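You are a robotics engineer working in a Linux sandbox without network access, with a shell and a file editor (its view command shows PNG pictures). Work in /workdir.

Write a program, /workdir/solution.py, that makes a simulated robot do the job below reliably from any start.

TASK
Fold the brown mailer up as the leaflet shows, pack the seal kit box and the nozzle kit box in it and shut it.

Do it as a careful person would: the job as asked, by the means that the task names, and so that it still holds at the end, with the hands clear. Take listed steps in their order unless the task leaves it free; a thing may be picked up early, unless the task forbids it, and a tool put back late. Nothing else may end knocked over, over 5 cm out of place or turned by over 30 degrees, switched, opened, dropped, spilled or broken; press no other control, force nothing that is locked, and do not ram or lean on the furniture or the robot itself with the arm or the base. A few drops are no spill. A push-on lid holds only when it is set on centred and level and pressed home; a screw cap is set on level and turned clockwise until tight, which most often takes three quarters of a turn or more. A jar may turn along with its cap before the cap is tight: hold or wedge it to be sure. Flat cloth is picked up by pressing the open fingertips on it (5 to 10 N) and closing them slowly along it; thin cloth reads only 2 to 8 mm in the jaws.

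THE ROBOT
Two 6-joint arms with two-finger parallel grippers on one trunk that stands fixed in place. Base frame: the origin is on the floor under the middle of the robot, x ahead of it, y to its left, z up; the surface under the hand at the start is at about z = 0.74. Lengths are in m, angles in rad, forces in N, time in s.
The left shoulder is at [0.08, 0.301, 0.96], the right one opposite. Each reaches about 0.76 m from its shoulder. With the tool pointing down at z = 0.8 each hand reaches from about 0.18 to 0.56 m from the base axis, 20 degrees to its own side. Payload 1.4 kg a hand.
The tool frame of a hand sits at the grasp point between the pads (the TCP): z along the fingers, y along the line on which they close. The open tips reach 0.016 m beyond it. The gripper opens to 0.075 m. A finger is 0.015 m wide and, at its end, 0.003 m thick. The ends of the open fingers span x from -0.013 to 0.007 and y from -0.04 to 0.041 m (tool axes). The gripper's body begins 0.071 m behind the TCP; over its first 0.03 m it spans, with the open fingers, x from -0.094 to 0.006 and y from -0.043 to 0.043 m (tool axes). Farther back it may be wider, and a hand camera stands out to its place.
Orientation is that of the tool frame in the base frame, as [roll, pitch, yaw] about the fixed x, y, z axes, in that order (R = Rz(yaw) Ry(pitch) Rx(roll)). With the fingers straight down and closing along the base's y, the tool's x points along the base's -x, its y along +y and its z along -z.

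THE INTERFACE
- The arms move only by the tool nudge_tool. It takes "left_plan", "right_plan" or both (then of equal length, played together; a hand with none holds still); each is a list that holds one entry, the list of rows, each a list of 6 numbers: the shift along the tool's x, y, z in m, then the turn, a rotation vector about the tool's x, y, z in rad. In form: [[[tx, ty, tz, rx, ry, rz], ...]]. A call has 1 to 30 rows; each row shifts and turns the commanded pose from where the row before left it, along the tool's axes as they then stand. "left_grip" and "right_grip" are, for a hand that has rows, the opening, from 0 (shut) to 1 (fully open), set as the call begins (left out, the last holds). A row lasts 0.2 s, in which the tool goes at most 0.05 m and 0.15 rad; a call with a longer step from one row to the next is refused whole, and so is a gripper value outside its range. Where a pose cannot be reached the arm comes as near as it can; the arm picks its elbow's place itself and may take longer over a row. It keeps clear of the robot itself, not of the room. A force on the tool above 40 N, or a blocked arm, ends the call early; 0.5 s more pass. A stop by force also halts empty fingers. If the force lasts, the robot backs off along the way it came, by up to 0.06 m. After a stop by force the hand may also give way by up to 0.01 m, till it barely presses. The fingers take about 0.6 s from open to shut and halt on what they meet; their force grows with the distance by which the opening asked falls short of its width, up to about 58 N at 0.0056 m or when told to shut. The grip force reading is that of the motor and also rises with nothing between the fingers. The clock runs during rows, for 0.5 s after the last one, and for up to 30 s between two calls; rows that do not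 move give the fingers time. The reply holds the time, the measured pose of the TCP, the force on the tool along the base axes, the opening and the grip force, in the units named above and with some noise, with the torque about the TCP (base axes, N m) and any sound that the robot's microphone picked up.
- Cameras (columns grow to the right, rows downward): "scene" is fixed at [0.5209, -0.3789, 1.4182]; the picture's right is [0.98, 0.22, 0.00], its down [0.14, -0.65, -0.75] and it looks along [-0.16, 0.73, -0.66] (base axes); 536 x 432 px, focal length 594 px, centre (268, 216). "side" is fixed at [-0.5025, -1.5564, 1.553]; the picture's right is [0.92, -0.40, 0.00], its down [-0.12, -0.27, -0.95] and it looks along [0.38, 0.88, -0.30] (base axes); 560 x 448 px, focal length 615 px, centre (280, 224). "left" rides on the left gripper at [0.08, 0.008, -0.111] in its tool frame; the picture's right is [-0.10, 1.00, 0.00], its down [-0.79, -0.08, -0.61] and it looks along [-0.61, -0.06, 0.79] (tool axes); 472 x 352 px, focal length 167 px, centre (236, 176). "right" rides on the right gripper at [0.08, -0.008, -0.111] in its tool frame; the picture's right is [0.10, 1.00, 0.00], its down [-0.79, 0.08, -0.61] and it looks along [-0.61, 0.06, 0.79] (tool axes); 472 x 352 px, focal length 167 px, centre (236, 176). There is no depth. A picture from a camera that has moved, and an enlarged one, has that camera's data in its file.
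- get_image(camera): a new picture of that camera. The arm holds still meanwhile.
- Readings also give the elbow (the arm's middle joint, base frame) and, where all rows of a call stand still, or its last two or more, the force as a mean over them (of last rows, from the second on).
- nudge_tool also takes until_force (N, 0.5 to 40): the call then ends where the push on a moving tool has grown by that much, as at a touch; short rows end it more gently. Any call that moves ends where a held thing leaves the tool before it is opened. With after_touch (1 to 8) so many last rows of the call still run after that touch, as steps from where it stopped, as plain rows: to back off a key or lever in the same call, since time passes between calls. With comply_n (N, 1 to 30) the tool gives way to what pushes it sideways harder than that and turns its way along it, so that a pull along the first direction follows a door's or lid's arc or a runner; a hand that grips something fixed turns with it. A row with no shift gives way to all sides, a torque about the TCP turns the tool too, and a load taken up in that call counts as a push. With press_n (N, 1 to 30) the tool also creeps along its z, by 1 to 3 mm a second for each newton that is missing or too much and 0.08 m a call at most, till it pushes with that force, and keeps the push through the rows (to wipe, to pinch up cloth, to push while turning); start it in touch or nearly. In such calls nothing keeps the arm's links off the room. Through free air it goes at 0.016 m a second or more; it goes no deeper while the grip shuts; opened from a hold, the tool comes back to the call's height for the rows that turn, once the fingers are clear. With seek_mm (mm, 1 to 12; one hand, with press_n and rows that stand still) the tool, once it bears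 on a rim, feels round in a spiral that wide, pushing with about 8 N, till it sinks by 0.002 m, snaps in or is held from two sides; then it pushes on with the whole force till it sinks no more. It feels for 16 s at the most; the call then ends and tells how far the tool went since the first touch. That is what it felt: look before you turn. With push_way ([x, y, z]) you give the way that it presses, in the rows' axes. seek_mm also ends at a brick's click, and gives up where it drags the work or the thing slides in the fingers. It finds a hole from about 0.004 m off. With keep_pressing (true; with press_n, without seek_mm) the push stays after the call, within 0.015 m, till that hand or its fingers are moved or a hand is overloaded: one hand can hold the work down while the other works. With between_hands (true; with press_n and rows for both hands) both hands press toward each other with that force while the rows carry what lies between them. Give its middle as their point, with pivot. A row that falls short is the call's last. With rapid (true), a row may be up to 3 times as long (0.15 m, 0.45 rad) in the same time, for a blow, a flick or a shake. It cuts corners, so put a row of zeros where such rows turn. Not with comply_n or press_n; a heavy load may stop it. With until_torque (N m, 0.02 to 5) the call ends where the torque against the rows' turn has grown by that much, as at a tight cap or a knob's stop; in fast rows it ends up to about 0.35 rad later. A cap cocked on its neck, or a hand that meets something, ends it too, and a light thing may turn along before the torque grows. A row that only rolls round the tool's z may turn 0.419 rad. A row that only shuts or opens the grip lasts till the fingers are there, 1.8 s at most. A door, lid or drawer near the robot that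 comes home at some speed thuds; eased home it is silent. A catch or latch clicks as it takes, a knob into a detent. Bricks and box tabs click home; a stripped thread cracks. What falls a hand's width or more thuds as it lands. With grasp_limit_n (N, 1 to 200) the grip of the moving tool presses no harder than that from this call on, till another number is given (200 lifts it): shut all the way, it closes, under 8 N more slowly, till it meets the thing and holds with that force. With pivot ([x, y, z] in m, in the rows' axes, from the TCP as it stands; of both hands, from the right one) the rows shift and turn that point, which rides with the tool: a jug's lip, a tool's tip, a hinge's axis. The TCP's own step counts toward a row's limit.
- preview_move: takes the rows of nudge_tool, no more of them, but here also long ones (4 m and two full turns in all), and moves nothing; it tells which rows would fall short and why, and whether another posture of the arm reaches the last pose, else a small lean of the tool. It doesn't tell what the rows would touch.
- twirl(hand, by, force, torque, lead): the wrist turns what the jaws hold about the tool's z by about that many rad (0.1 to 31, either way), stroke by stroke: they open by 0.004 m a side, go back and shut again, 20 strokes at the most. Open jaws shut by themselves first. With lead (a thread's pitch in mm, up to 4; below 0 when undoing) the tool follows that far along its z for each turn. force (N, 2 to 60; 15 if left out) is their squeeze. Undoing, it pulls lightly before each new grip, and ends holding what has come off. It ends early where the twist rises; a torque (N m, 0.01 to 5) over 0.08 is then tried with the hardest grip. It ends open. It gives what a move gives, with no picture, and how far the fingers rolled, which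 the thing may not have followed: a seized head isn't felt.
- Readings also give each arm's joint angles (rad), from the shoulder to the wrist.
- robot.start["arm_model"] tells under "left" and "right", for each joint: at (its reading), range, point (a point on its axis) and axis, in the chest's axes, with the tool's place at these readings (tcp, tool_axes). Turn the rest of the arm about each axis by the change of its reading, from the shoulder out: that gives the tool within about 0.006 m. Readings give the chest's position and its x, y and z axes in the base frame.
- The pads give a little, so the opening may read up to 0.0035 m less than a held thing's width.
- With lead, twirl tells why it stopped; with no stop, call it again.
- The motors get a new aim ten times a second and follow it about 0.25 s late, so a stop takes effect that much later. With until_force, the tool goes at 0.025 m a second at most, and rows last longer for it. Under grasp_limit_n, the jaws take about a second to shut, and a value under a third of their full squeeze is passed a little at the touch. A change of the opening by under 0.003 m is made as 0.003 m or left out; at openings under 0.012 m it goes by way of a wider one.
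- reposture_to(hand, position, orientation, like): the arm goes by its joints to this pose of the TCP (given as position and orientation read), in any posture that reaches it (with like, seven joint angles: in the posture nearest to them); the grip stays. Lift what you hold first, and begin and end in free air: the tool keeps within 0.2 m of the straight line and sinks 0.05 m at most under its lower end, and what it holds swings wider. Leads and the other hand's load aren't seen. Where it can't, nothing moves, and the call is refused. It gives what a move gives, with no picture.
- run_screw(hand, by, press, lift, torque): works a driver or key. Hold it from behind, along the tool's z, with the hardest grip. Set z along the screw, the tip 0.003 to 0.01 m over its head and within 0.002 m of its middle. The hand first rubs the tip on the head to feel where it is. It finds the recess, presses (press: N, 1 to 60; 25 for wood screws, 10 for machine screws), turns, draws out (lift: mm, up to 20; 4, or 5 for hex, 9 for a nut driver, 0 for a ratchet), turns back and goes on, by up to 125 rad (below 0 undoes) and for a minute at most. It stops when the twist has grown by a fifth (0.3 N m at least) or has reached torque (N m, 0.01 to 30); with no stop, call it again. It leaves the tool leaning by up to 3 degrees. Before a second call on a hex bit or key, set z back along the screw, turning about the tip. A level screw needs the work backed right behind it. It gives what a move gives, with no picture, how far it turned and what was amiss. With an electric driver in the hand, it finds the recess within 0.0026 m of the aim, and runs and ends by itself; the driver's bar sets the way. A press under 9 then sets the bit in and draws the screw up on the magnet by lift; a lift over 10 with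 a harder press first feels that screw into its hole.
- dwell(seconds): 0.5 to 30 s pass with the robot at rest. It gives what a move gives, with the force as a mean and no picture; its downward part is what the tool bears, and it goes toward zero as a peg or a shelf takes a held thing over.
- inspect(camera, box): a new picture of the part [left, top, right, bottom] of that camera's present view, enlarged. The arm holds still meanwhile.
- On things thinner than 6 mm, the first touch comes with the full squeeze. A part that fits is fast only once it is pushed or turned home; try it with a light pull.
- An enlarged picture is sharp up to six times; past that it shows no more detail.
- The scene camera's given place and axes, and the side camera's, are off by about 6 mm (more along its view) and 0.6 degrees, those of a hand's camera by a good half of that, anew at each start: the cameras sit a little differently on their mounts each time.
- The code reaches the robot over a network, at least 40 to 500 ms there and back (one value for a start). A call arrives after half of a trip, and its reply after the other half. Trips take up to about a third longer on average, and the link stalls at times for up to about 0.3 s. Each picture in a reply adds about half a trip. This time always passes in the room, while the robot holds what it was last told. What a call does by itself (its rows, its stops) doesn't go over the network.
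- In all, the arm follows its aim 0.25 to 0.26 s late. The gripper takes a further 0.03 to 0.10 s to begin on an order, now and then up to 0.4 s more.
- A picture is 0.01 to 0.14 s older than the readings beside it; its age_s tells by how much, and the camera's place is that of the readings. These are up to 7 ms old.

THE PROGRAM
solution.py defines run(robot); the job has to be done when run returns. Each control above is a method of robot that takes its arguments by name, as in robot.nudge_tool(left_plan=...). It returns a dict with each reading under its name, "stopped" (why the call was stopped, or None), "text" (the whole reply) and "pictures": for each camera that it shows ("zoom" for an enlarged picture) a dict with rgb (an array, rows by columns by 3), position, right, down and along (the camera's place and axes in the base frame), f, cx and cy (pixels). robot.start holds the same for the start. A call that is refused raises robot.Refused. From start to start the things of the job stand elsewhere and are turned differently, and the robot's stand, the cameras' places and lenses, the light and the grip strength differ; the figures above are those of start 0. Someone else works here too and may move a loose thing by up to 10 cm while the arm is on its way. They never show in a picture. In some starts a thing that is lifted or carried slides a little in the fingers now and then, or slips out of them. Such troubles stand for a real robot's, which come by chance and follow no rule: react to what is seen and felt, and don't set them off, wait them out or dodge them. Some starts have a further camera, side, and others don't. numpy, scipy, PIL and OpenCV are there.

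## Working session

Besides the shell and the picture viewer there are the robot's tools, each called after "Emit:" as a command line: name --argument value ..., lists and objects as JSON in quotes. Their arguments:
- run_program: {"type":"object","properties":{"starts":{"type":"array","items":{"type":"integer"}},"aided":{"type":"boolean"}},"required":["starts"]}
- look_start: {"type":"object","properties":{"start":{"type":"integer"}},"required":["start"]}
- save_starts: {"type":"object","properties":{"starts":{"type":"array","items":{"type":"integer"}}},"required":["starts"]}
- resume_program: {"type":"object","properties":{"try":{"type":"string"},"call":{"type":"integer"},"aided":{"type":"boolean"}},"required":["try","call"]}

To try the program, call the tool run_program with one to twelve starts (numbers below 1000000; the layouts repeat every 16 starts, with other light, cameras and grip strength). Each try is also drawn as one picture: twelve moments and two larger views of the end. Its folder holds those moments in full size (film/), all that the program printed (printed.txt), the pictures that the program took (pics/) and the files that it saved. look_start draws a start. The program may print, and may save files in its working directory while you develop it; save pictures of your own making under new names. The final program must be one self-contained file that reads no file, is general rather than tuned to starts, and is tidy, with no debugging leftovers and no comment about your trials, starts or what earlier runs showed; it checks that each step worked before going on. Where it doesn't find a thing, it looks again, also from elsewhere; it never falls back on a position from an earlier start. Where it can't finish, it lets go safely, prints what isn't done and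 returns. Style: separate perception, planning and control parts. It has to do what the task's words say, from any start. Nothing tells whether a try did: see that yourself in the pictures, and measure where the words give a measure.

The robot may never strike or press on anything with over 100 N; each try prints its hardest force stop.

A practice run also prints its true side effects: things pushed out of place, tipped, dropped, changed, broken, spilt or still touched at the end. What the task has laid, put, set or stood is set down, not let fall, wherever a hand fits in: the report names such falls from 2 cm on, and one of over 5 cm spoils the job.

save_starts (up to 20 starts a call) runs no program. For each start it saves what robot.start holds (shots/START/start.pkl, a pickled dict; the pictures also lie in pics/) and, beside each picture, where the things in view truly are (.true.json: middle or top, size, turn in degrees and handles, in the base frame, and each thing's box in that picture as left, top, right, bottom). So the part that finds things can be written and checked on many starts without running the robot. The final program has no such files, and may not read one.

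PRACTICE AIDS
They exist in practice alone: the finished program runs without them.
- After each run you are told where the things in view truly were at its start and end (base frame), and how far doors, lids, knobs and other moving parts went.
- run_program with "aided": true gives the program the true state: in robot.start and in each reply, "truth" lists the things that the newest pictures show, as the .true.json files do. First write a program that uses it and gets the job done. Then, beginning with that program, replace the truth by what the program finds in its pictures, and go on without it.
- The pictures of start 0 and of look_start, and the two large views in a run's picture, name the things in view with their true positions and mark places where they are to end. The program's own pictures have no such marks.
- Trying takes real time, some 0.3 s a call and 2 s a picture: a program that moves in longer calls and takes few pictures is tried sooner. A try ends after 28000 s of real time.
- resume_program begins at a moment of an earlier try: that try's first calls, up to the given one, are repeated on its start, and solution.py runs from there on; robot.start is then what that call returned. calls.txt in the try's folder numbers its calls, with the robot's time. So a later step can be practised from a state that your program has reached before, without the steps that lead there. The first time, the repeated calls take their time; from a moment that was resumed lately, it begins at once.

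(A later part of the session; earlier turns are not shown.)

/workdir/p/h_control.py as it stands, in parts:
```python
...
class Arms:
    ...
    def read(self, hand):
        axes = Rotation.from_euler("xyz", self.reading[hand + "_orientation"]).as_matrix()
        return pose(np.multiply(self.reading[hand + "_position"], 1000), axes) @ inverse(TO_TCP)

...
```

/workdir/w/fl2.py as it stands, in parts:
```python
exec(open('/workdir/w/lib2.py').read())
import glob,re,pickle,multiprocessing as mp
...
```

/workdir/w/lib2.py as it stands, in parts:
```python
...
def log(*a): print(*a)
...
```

View /workdir/w/a.png

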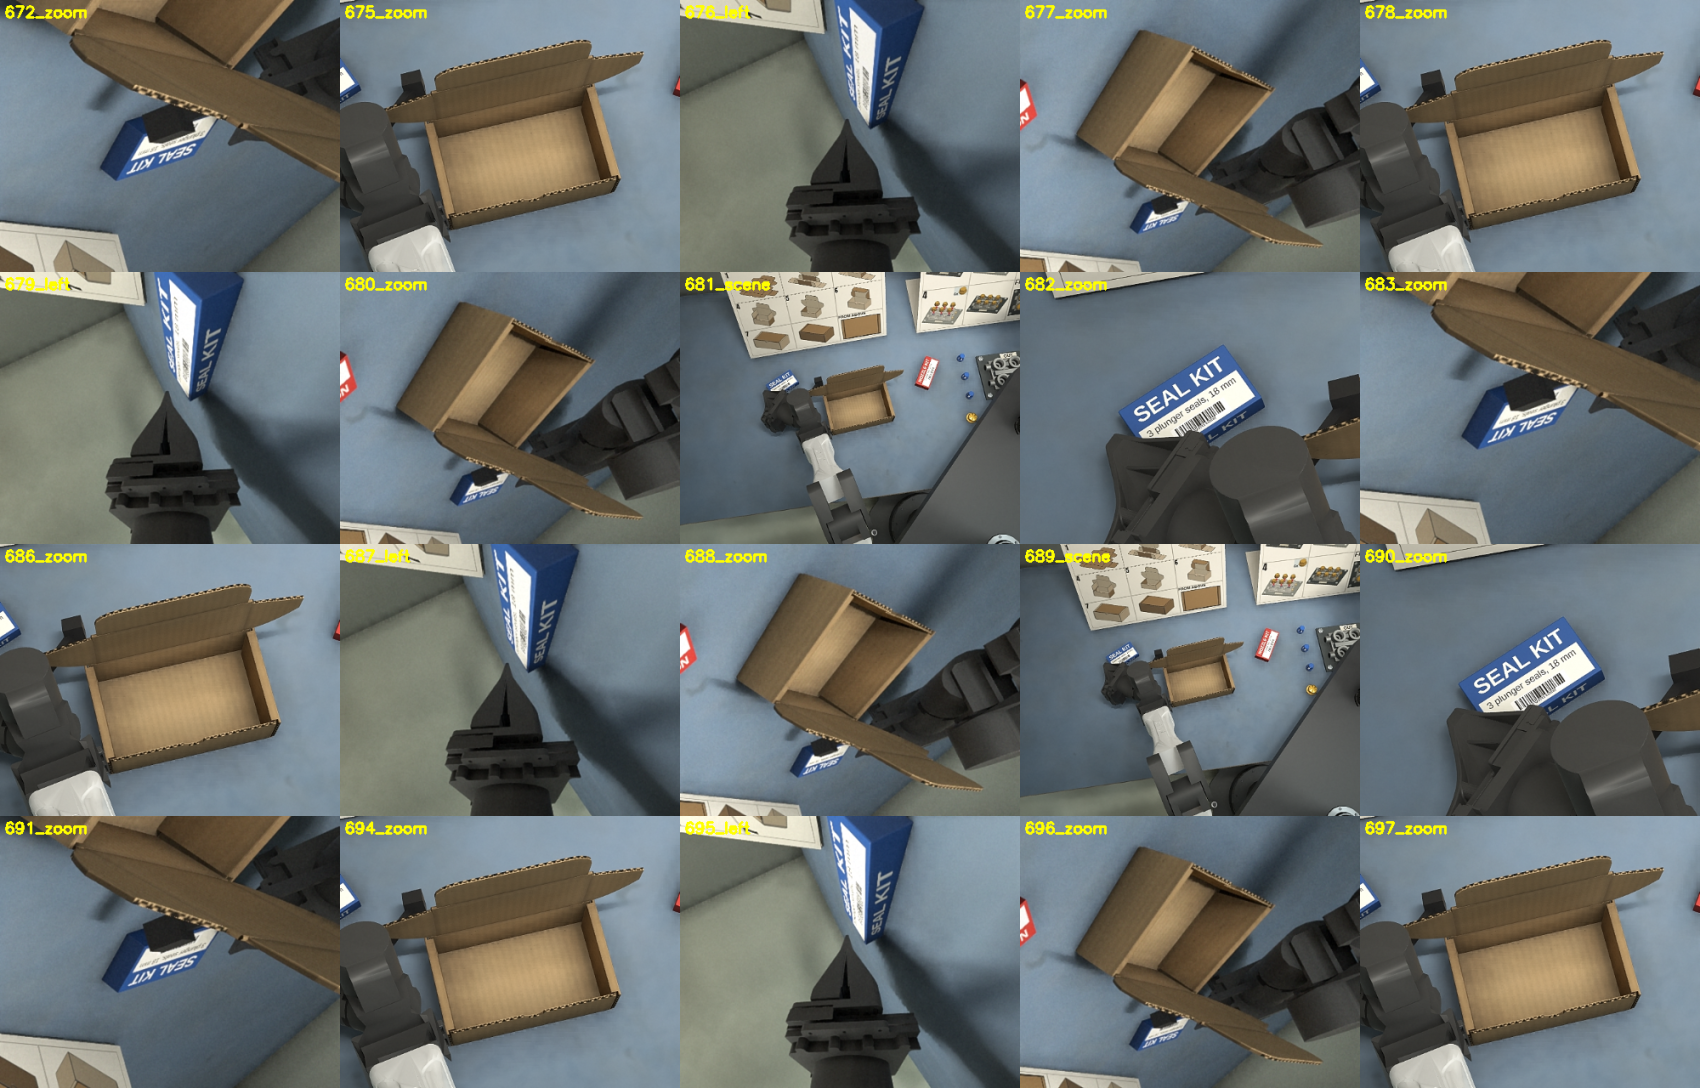

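```bash
cd /workdir && python3 - <<'E'
import glob,re,pickle
rows=[]
for f in sorted(glob.glob('runs/10[0-6]_*/log.txt')+glob.glob('runs/09[3-9]_*/log.txt')):
    L=open(f).read().splitlines()
    for i,l in enumerate(L):
        m=re.match(r'STEP rolling in the (\w+) side wall (\w+) ([\d.]+) (.*)',l)
        if m:
            s=m[1][0]
            nxt=next((x for x in L[i+1:i+6] if ' 55 lead' in x),'')
            end=next((k for k in range(i+1,len(L)) if L[k].startswith('STEP')),len(L))
            tr=[x for x in L[i:end] if x.startswith('TROUBLE')]
            prev=' '.join(re.findall(r'\b%s[oti][=+-]-?\d+'%s,' '.join([x for x in L[:i] if 'look' in x][-3:])))
            a=' '.join(re.findall(r'\b%s[oti]=-?\d+'%s,nxt))
            rows.append((f[5:17],m[1],m[2],m[3],m[4].replace('.0',''),'|',prev[-22:],'|',a,tr[0][8:30] if tr else ''))
bad=[r for r in rows if r[-1] or not re.search(r'o=(8[89]|9\d)',r[-2])]
print(len(rows))
for r in bad: print(*r)
print('--- ok with big pitch or steep')
for r in rows:
    if r not in bad and ('steep=1' in r[4] or re.search(r'pitch=-?[234]\d',r[4])): print(*r[:5],r[8])
E
```

```text
115
093_start71/ left left 3.1 y=-18 flip=-1 pitch=-20 steep=0 | lo=21 lt=1 li=2 lo=14 |  
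093_start71/ right right 4.1 y=-12 flip=1 pitch=-25 steep=0 |  |  
093_start74/ left left 5.2 y=-12 flip=-1 pitch=-25 steep=0 | lo=23 |  
093_start74/ right right 6.4 y=-6 flip=1 pitch=-30 steep=0 |  |  
093_start76/ left left 5.4 y=-12 flip=-1 pitch=-25 steep=0 | lo=22 |  
093_start76/ right right 5.6 y=-6 flip=1 pitch=-30 steep=0 |  |  
093_start82/ left left 7.9 y=-6 flip=-1 pitch=-30 steep=1 | lo=24 |  
093_start82/ right right 5.9 y=-6 flip=1 pitch=-30 steep=0 |  |  
093_start83/ left left 4.3 y=-18 flip=-1 pitch=-20 steep=0 | lo=23 |  
093_start83/ right right 5.0 y=-12 flip=1 pitch=-25 steep=0 |  |  
093_start85/ left left 4.4 y=-12 flip=-1 pitch=-25 steep=0 | lo=21 |  
093_start85/ right right 6.0 y=-6 flip=1 pitch=-30 steep=0 |  |  
093_start86/ left left 6.6 y=-6 flip=-1 pitch=-30 steep=0 | lo=22 lt=3 li=0 |  the wall is not in the
093_start86/ left left 1.5 y=-6 flip=-1 pitch=-20 steep=0 | i+43 li=42 lt-38 li+40 |  the wall is not in the
093_start86/ left left 3.8 y=-18 flip=-1 pitch=-20 steep=0 | t+38 li-41 lt+38 li-40 |  
093_start86/ right right 5.4 y=-6 flip=1 pitch=-30 steep=0 | ro=16 |  
093_start89/ left left 6.6 y=-6 flip=-1 pitch=-30 steep=0 | lo=24 |  
093_start89/ right right 5.8 y=-9 flip=1 pitch=-30 steep=0 |  |  
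093_start93/ left left 3.3 y=-12 flip=-1 pitch=-25 steep=0 | lo=21 |  
093_start93/ right right 5.3 y=-6 flip=1 pitch=-30 steep=0 |  |  
093_start95/ left left 4.5 y=-12 flip=-1 pitch=-25 steep=0 | lo=23 lo=17 |  
093_start95/ right right 6.0 y=-6 flip=1 pitch=-30 steep=0 |  |  
104_start100 left left 4.8 y=-12 flip=-1 pitch=-25 steep=0 | li=-6 li-6 lo=23 li=-2 |  
104_start100 right right 8.7 y=9 flip=1 pitch=-40 steep=1 | ro=1 rt=7 ri=5 ri+4 |  
104_start100 right right 8.2 y=-9 flip=1 pitch=-30 steep=1 | ri+4 rt=10 ri=9 ri+9 |  the wall is not in the
104_start100 right right 9.0 y=-6 flip=1 pitch=-30 steep=0 | t-12 ri+11 rt-12 ri+11 |  the wall is not in the
104_start100 right right 8.9 y=-9 flip=1 pitch=-30 steep=1 |  rt=19 ri=8 rt-11 ri+9 |  
104_start100 right right 7.9 y=-6 flip=1 pitch=-30 steep=1 | 9 ri=8 rt-11 ri+9 ri+9 |  a move ended early: st
104_start100 right right 11.0 y=0 flip=1 pitch=-35 steep=1 | ri+9 ri+10 |  the wall is not in the
104_start100 right right 10.7 y=-3 flip=1 pitch=-30 steep=0 | ri+10 ri+10 |  the wall is not in the
104_start100 right right 11.4 y=-6 flip=1 pitch=-30 steep=1 | ri+10 rt=25 ri=6 |  the wall is not in the
104_start100 right right 8.8 y=-6 flip=1 pitch=-30 steep=0 | rt=25 ri=6 rt=27 |  the wall is not in the
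104_start100 right right 12.4 y=-3 flip=1 pitch=-30 steep=0 | 9 ro=1 rt=27 ri=9 ri+7 |  the wall is not in the
104_start100 right right 13.6 y=-6 flip=1 pitch=-30 steep=1 | 7 ri=9 ri+7 rt=32 ri=2 |  
104_start101 left left 5.8 y=-6 flip=-1 pitch=-30 steep=0 | lo=22 lt=2 |  
104_start101 right right 4.8 y=-9 flip=1 pitch=-30 steep=0 |  |  
104_start102 left left 7.3 y=-6 flip=-1 pitch=-30 steep=1 | lo=21 lo=12 |  
104_start102 right right 5.8 y=-6 flip=1 pitch=-30 steep=0 |  |  
104_start103 left left 4.1 y=-15 flip=-1 pitch=-25 steep=0 | lo=20 |  
104_start103 right right 6.1 y=-6 flip=1 pitch=-30 steep=0 |  |  
104_start104 left left 4.0 y=-18 flip=-1 pitch=-20 steep=0 | lo=23 |  
104_start104 right right 4.3 y=-9 flip=1 pitch=-25 steep=0 |  |  
104_start107 left left 4.7 y=-12 flip=-1 pitch=-25 steep=0 | lo=22 |  
104_start107 right right 6.0 y=-6 flip=1 pitch=-30 steep=0 |  |  
104_start109 left left 6.2 y=-12 flip=-1 pitch=-25 steep=0 | lo=22 |  
104_start109 right right 5.0 y=-6 flip=1 pitch=-30 steep=0 |  |  
104_start110 left left 4.4 y=-15 flip=-1 pitch=-25 steep=0 | lo=21 li=3 |  
104_start110 right right 6.0 y=-6 flip=1 pitch=-30 steep=0 |  |  
104_start111 left left 5.1 y=-12 flip=-1 pitch=-25 steep=0 | lo=21 |  
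104_start111 right right 5.4 y=-6 flip=1 pitch=-30 steep=0 |  |  
104_start96/ left left 4.8 y=-12 flip=-1 pitch=-25 steep=0 | lo=23 lo=21 lt=2 |  
104_start96/ right right 7.8 y=-6 flip=1 pitch=-30 steep=1 |  |  
104_start97/ left left 6.2 y=-6 flip=-1 pitch=-30 steep=0 | lo=25 li=-0 |  
104_start97/ right right 5.8 y=-6 flip=1 pitch=-30 steep=0 |  |  
105_start112 left left 5.5 y=-6 flip=-1 pitch=-30 steep=0 | lo=22 |  
105_start112 right right 8.5 y=-6 flip=1 pitch=-30 steep=1 |  |  
105_start112 right right 7.2 y=-6 flip=1 pitch=-30 steep=0 | ro=51 rt=90 ri=10 |  
105_start112 right right 7.7 y=-6 flip=1 pitch=-30 steep=0 | o=51 rt=90 ri=10 ri=19 |  
105_start112 right right 8.0 y=-6 flip=1 pitch=-30 steep=0 | t=90 ri=10 ri=19 ri=22 |  a move ended early: st
105_start112 right right 6.7 y=-6 flip=1 pitch=-30 steep=0 | t+40 ri-58 ri=26 rt+40 |  
105_start115 left left 5.5 y=-12 flip=-1 pitch=-25 steep=0 | lo=22 |  
105_start115 right right 5.7 y=-12 flip=1 pitch=-25 steep=0 |  |  
105_start116 left left 2.7 y=-15 flip=-1 pitch=-20 steep=0 | lo=26 |  
105_start116 right right 6.1 y=0 flip=1 pitch=-30 steep=0 |  |  
105_start117 left left 6.1 y=-12 flip=-1 pitch=-25 steep=0 | lo=22 lo=13 lt=-2 |  
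105_start117 right right 4.5 y=-12 flip=1 pitch=-25 steep=0 |  |  
105_start118 left left 3.4 y=-15 flip=-1 pitch=-25 steep=0 |  |  
105_start118 right right 6.0 y=-6 flip=1 pitch=-30 steep=0 |  |  
105_start121 left left 4.7 y=-12 flip=-1 pitch=-25 steep=0 | lo=24 |  
105_start121 right right 5.6 y=-6 flip=1 pitch=-30 steep=0 |  |  
105_start122 left left 5.8 y=-6 flip=-1 pitch=-30 steep=0 | lo=23 |  
105_start122 right right 6.0 y=-6 flip=1 pitch=-30 steep=0 |  |  
105_start124 left left 5.2 y=-9 flip=-1 pitch=-25 steep=0 | lo=22 |  
105_start124 right right 5.5 y=-6 flip=1 pitch=-30 steep=0 |  |  
105_start126 left left 6.0 y=-12 flip=-1 pitch=-25 steep=0 | lo=26 |  
105_start126 right right 6.0 y=-6 flip=1 pitch=-30 steep=0 |  |  
105_start127 left left 5.0 y=-12 flip=-1 pitch=-25 steep=0 | lo=23 lo=19 |  
105_start127 right right 6.6 y=-3 flip=1 pitch=-35 steep=0 |  |  
105_start98/ left left 4.8 y=-12 flip=-1 pitch=-25 steep=0 | lo=20 |  
105_start98/ left left 3.8 y=-9 flip=-1 pitch=-30 steep=0 | t-18 li+17 lt-18 li+16 |  the wall is not in the
105_start98/ left left 3.4 y=-12 flip=-1 pitch=-30 steep=0 | t+11 li-11 lt+11 li-11 |  the wall is not in the
105_start98/ left left 5.7 y=-15 flip=-1 pitch=-20 steep=0 | t+11 li-12 lt+11 li-12 |  the wall is not in the
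105_start98/ left left 7.8 y=-12 flip=-1 pitch=-30 steep=0 | t+11 li-12 lt+11 li-12 |  the wall is not in the
105_start98/ left left 3.9 y=-6 flip=-1 pitch=-25 steep=0 | t+13 li-13 lt+13 li-13 |  the wall is not in the
105_start98/ left left 5.9 y=-21 flip=-1 pitch=-15 steep=0 | t+13 li-13 lt+13 li-13 |  the wall is not in the
105_start98/ left left 7.7 y=-18 flip=-1 pitch=-35 steep=0 | t+13 li-13 lt+13 li-13 |  the wall is not in the
105_start98/ left left 5.0 y=-18 flip=-1 pitch=-20 steep=0 | t+14 li-15 lt+15 li-15 |  the wall is not in the
105_start98/ left left 7.1 y=-9 flip=-1 pitch=-30 steep=0 | t+15 li-15 lt+14 li-15 |  the wall is not in the
106_start114 right right 7.5 y=-6 flip=1 pitch=-30 steep=0 |  | ro=67 rt=5 the finger has jammed
106_start130 right right 6.4 y=-6 flip=1 pitch=-30 steep=0 |  | ro=67 the finger has jammed
106_start132 right right 9.6 y=-6 flip=1 pitch=-30 steep=1 |  | ro=90 rt=32 ri=14 the finger has jammed
--- ok with big pitch or steep
106_start112 left left 4.4 y=-12 flip=-1 pitch=-25 steep=0 lo=90 lt=39 li=13
106_start112 right right 8.0 y=-6 flip=1 pitch=-30 steep=1 ro=90 rt=41 ri=13
106_start114 left left 4.0 y=-12 flip=-1 pitch=-25 steep=0 lo=91 lt=38 li=13
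106_start114 right right 5.1 y=-6 flip=1 pitch=-30 steep=0 ro=90 rt=36 ri=13
106_start115 left left 5.7 y=-18 flip=-1 pitch=-20 steep=0 lo=90 lt=39 li=13
106_start115 right right 5.0 y=-12 flip=1 pitch=-25 steep=0 ro=90 rt=41 ri=13
106_start126 left left 4.2 y=-18 flip=-1 pitch=-20 steep=0 lo=90 lt=40 li=13
106_start126 right right 4.6 y=-12 flip=1 pitch=-25 steep=0 ro=90 rt=37 ri=13
106_start128 left left 4.4 y=-12 flip=-1 pitch=-25 steep=0 lo=90 lt=39 li=13
106_start128 right right 9.4 y=6 flip=1 pitch=-35 steep=0 ro=90 rt=39 ri=13
106_start130 left left 4.9 y=-6 flip=-1 pitch=-30 steep=0 lo=90 lt=41 li=13
106_start130 right right 5.3 y=-3 flip=1 pitch=-30 steep=0 ro=90 rt=34
106_start132 left left 3.2 y=-18 flip=-1 pitch=-20 steep=0 lo=91 lt=40 li=13
106_start132 right right 5.7 y=-6 flip=1 pitch=-30 steep=0 ro=90 rt=37
106_start133 left left 6.8 y=-6 flip=-1 pitch=-30 steep=0 lo=90 lt=41 li=13
106_start133 right right 6.4 y=-6 flip=1 pitch=-30 steep=0 ro=90 rt=40 ri=13
106_start134 left left 4.5 y=-15 flip=-1 pitch=-25 steep=0 lo=90 lt=40 li=12
106_start134 right right 6.1 y=-6 flip=1 pitch=-30 steep=0 ro=90 rt=39 ri=13
106_start143 left left 5.3 y=-15 flip=-1 pitch=-25 steep=0 lo=90 lt=38 li=13
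106_start143 right right 5.5 y=-6 flip=1 pitch=-30 steep=0 ro=90 rt=40 ri=13
106_start96/ left left 5.6 y=-6 flip=-1 pitch=-30 steep=0 lo=90 lt=39 li=13
106_start96/ right right 6.9 y=-6 flip=1 pitch=-30 steep=1 ro=90 rt=39 ri=13
106_start98/ left left 3.8 y=-12 flip=-1 pitch=-25 steep=0 lo=90 lt=38 li=13
106_start98/ right right 7.2 y=-6 flip=1 pitch=-30 steep=0 ro=90 rt=43 ri=13
```

```bash
cd /workdir && cat > /tmp/w.py <<'E'
exec(open('/workdir/w/lib2.py').read())
for r in sorted(glob.glob('/workdir/runs/106_*')):
    d=pickle.load(open(r+'/14.st','rb')); a=d['angles']
    t=d['dev']; 
    L=open(r+'/log.txt').read()
    i=L.index('STEP rolling in the right'); 
    tr={s:re.findall(r'\b%s=(-?\d+)'%s,L[:i])[-1:] for s in('ro','rt','ri')}
    er=re.findall(r'ERR (.*)',L[:i])[-1]
    print(r[-8:],[round(a['right '+n]) for n in('outer','top','inner')],tr,er,'JAM' if 'jammed' in L else '')
E
python3 /tmp/w.py; f=runs/106_start132/log.txt;  n=$(grep -n jammed $f | head -1 | cut -d: -f1); sed -n "$((n-5)),$((n+5))p" $f | cut -c1-200;  f=runs/106_start130/log.txt;  n=$(grep -n jammed $f | head -1 | cut -d: -f1); sed -n "$((n-4)),$((n+4))p" $f | cut -c1-200; sed -n 254,275p p/g_strokes.py; sed -n 36,60p p/g_strokes.py; sed -n 104,134p p/g_strokes.py; sed -n 290,348p p/e_see.py | grep -v '#D$'
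```

```text
start112 [20, 2, 2] {'ro': ['21'], 'rt': [], 'ri': []} [-0.2  0.8  0.2]  
start114 [21, 2, 1] {'ro': ['21'], 'rt': ['2'], 'ri': []} [ 0.5  0.3 -0.7]  JAM
start115 [22, -1, 2] {'ro': ['22'], 'rt': [], 'ri': []} [-0.   0.4 -0.3]  
start126 [22, 0, 1] {'ro': ['23'], 'rt': [], 'ri': []} [-0.1  0.  -0.1]  
start128 [21, 2, 2] {'ro': ['22'], 'rt': ['3'], 'ri': ['2']} [0.6 1.4 0.3]  
start130 [21, 1, 0] {'ro': ['22'], 'rt': [], 'ri': ['0']} [ 0.2  1.1 -0.3]  JAM
start132 [21, 1, -1] {'ro': ['21'], 'rt': ['2'], 'ri': ['2']} [-0.9  0.2 -0.5]  JAM
start133 [22, 2, 0] {'ro': ['22'], 'rt': [], 'ri': []} [ 0.5  0.3 -0.1] lt-4 
start134 [21, 0, 2] {'ro': ['22'], 'rt': [], 'ri': ['1']} [ 0.5  0.5 -0.2]  
start143 [22, -1, 3] {'ro': ['23'], 'rt': [], 'ri': ['0']} [-0.8 -0.  -0.2]  
_start96 [20, 2, 2] {'ro': ['20'], 'rt': ['3'], 'ri': ['2']} [-0.1  1.  -0.1]  
_start98 [18, 4, 1] {'ro': ['21'], 'rt': ['1'], 'ri': []} [ 0.6  2.  -0.1]  
    fit_kit seal kit box [571.8 566.7  -1. ] [96.8 77.4]
    fit_kit seal kit box [572.3 566.7  -2. ] [96.9 76.8]
   saved 14 call 839
STEP rolling in the right side wall right 9.6 y=-6.0 flip=1.0 pitch=-30.0 steep=1.0
   [860] 55 lead [ -0.7 -18.2] L err[-1.7 -2.2 -0.7] w8.8 R err[-12.2   1.2  23.4] w75.0 dM=[ 0.6 -0.1  0.4] lt=92 li=88 rfe=91 ro=90 rt=32 ri=14
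TROUBLE the finger has jammed
   [862] trouble L err[-16.1  -2.6  -0.9] w9.1 R err[-17.    9.4  47.6] w66.6 dM=[-18.7   4.9   4.2] lt=94 li=86 rfe=95 ro=90 rt=25 ri=14
   ! 865 stopped in row 6 (right hand): the held thing left the tool; the commanded pose is now the measured one
   look68 [873] t=2560 ag=0.93/742 dM=[-27.9   5.6   2. ] ro=51 ri=16 ERR [-1.1  0.2 -0.5] ri+11
    fit_kit seal kit box [572.3 566.7  -2. ] [96.9 50.8]
    fit_kit seal kit box [571.8 567.3  -1. ] [97.3]
STEP rolling in the right side wall right 6.4 y=-6.0 flip=1.0 pitch=-30.0 steep=0.0
   [591] 55 lead [ 1.8 -3.7] L err[-1.8 -0.2  1.1] w2.8 R err[ 2.8 -3.1 -0.5] w75.0 dM=[-0.1 -0.7  0.6] lt=92 li=87 ro=67
   [596] 120 lead [ -0.9 -14.8] L err[-2.2  0.4  1.2] w2.8 R err[-1.5  2.9 19.9] w51.5 dM=[-1.  -0.1  0.9] lt=92 li=87 ro=90 rt=5 ri=2
   ! 597 stopped in row 2 (right hand): the held thing left the tool; the commanded pose is now the measured one
TROUBLE the finger has jammed
   [600] trouble L err[-2.9  0.8  0.9] w2.5 R err[-2.3  8.9 53.2] w40.6 dM=[-1.6  0.8  1. ] lt=92 li=87 ro=90 rt=15 ri=12
   ! 603 stopped in row 8 (right hand): the held thing left the tool; the commanded pose is now the measured one
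   settled right 5.19 0.51
   look40 [612] t=2208 ag=0.89/677 dM=[-50.6  -0.5 -13.9] ro=43 ri=19 ERR [-0.5  0.9 -0.1] 
def crease_moment(flap, angle, rest):
    """What it takes to hold a crease at this angle, in N mm."""
    panel = PANELS[flap]
    length = np.ptp(panel.outline[np.abs((panel.outline - panel.hinge) @ panel.outward) < 2] @ panel.axis[:2])
    return .022 * length * max(0, angle - max(rest, sprung_back(angle)))


def shank(pad, back):
    """Points along the edges of the lower part of the fingers; pad and back scale a finger's thickness along y."""
    return np.vstack([along_edges([(x0, y * TIP_THICKNESS, 0), (x1, y * 7.5, -31), (x2, y * 16, -63)], 3.5, False)
                      for x0, x1, x2 in ((6.3, 6.3, 6.3), (-6, -31, -63)) for y in (pad, back)])


def from_behind(flap, place, axes, spot, points, gap=0.0):
    """Poses with these axes at which the points just touch the outer face of a panel, their origin behind `spot`."""
    axes = pose(axes=inverse(place) @ axes)
    points = points @ axes[..., :3, :3].swapaxes(-1, -2)
    depth = np.where(PANELS[flap].covers(points[..., :2] + spot[..., None, :]), points[..., 2], 0).max(-1)
    return place @ pose(np.concatenate([spot, -(depth + gap)[..., None]], -1), axes)


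@dataclass

def side_panels(side):
    return tuple(f"{side} {name}" for name in ("outer", "top", "inner", "front ear", "back ear"))


def wall_pinches(states):
    """Ways to hold the mailer still by its front wall, or else by a side wall that is locked.

    The last station is where the wall is taken. The front wall is then stood just short of upright, or the side walls would catch on it.
    """
    def pinches(wall, places, cost, held, lean=0):
        notes = dict(zip(("x", "flip", "pitch"), grid(places, (1, -1), range(-45, 46, 15))))
        tools = [wall @ panel_poses({"front": 90 + angle})["front"] @ edge_grasps(notes, 24 - LID_Y, -1)
                 for angle in [0] * len(states) + [lean]]
        return mostly_clear_of_card(Strokes(np.stack(tools, 1), 28, states + states[:1], cost + (notes["pitch"] / 45) ** 2, held=held))

    lean = states[0]["front"] - 87.5
    strokes = pinches(PANELS["front"].fold(-2.5), (-58, -45, -28, 28, 45, 58), 0, ("front",), lean - np.clip(lean, -6, 6))
    for side in (side for side in SIDES if side + " outer" in locked(states[0])):
        strokes += pinches(turn(Z, 90 * SIDES[side]) @ pose((HALF_DEPTH - 84.5) * Y),
                           SIDES[side] * vec(-25, -10, 5), 1.5, side_panels(side))
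        strokes.held += side_panels(side)
    return strokes



@dataclass
class Rock(Lead):
    """The mailer is tipped onto one side, which bends that side's crease against the table, so a finger fits under it."""
    side: str
    places: np.ndarray = field(init=False)
    TILTS = np.array([0, 1, 2, 3, 4, 3, 2, 1, 0]) * 13.5

    def __post_init__(self):
        edge = vec(SIDES[self.side] * OUTER_X, 0, 0)
        self.name = f"raising the {self.side} side wall"
        self.places = pose(edge + np.outer(np.minimum(self.TILTS / 5, 3), Z)) @ turn(Y, SIDES[self.side] * self.TILTS) @ pose(-edge)

    def needs(self):
        return [Ear(f"{self.side} {end} ear", 55) for end in ("back", "front")]

    def states(self):
        return [{**state, self.side + " outer": max(tilt, state[self.side + " outer"])}
                for state, tilt in zip(super().states(), self.TILTS)]

    def outcome(self):
        return {"front": 87, self.side + " outer": 15}

    def done(self, scene):
        return scene.angles[self.side + " outer"] > 8


# ======================================================================================
# Planning: the strokes that fold the card
# ======================================================================================


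def locked(angles):
    """The creases that rolled side walls hold square."""
    sums = {side: sum(angles[f"{side} {name}"] for name in ("outer", "top", "inner")) for side in SIDES}
    rolled = [side for side in SIDES if angles[side + " outer"] > 80 and sums[side] > 255]
    return [name for name in CREASES if "wing" not in name and name.split()[0] in rolled + ["front", "back"] * (len(rolled) // 2)]


def unlocked(angles):
    return [name for name in CREASES if name not in locked(angles)]


def fit_shape(views, guesses, loose):
    """Fits the mailer, starting from the best of some guesses at its place and shape; the first is the likeliest.

    The creases named in `loose` may have any angle.
    """
    loose, fast = [name for name in loose if "top" not in name], locked(guesses[0][1])
    spreads = {name: 25 if name in loose else 0 if name in fast else 6 if name in ("front", "back") else 3 for name in CREASES}
    starts = [CardFit(views, mailer, angles, (20, 5), spreads) for mailer, angles in guesses]
    fit, shapes = max(starts, key=lambda fit: fit.overlap(fit.values) + 300 * (fit is starts[0])), slice(3, CardFit.SHAPE)

    def likely(values):
        return fit.likeness(values) - 60 * np.minimum(np.abs(values - starts[0].expected)[shapes] / 25, 2).sum()

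    for span in (1, .35):
        for index, most in zip((0, 1, 2, 0, 1), (24, 24, 6, 12, 12)):
            fit.scan(index, fit.values[index] + most * span * np.linspace(-1, 1, 9), fit.overlap)
        if span == 1:
            fit.scan(shapes, np.unique([start.expected[shapes] for start in starts], axis=0), likely)
        for name in loose:
            index = 3 + CREASES.index(name)
            variants = np.r_[fit.values[index], np.arange(-10, 131, 7) if span == 1 else fit.values[index] + np.arange(-9, 10, 3)]
            fit.scan(index, np.minimum(variants, 92 if name == "lid" else 140), likely)
    fit.expected = fit.values.copy()
    return fit.refine((10, 7, 5, 4, 3, 3))


def fit_mailer(views, guesses, loose):
    """Fits the mailer's shape, then looks afresh for any flap that is not seen where the fit has it."""
    fit = fit_shape(views, guesses, loose)
    if fit.angles["lid"] < 70:
        other = fit_shape(views, [(fit.mailer, fit.angles)], fit.unborne()) if fit.unborne() else fit
        return other if other.met.sum() > fit.met.sum() + 40 else fit
    shut = CardFit(views, fit.mailer, fit.angles | SHUT, (3, 1)).refine((4, 3, 3))
    return fit if fit.overlap(fit.values) > shut.overlap(shut.values) + 50 else shut        # unless card stands out of it


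def follow_lid(views, mailer, guesses):
    """Fits the lid and the tuck flap near the best of some guesses. A hand may hide much of them."""
    fits = [CardFit(views, mailer, angles, (10, 2), {"lid": 12, "tuck": 15}) for angles in guesses]
    for fit in fits:
        for index, most in ((0, 30), (1, 30), (0, 9), (1, 9), (3 + CREASES.index("lid"), 15), (3 + CREASES.index("tuck"), 18)):
            fit.scan(index, fit.values[index] + most / 3 * vec(0, 1, -1, 2, -2, 3, -3), fit.overlap if index < 2 else fit.likeness)
        fit.expected = fit.values.copy()
        fit.refine((10, 7, 5, 4, 3, 3))
    return max(fits, key=lambda fit: fit.met.sum() + 10 * (fit is fits[0]))
```

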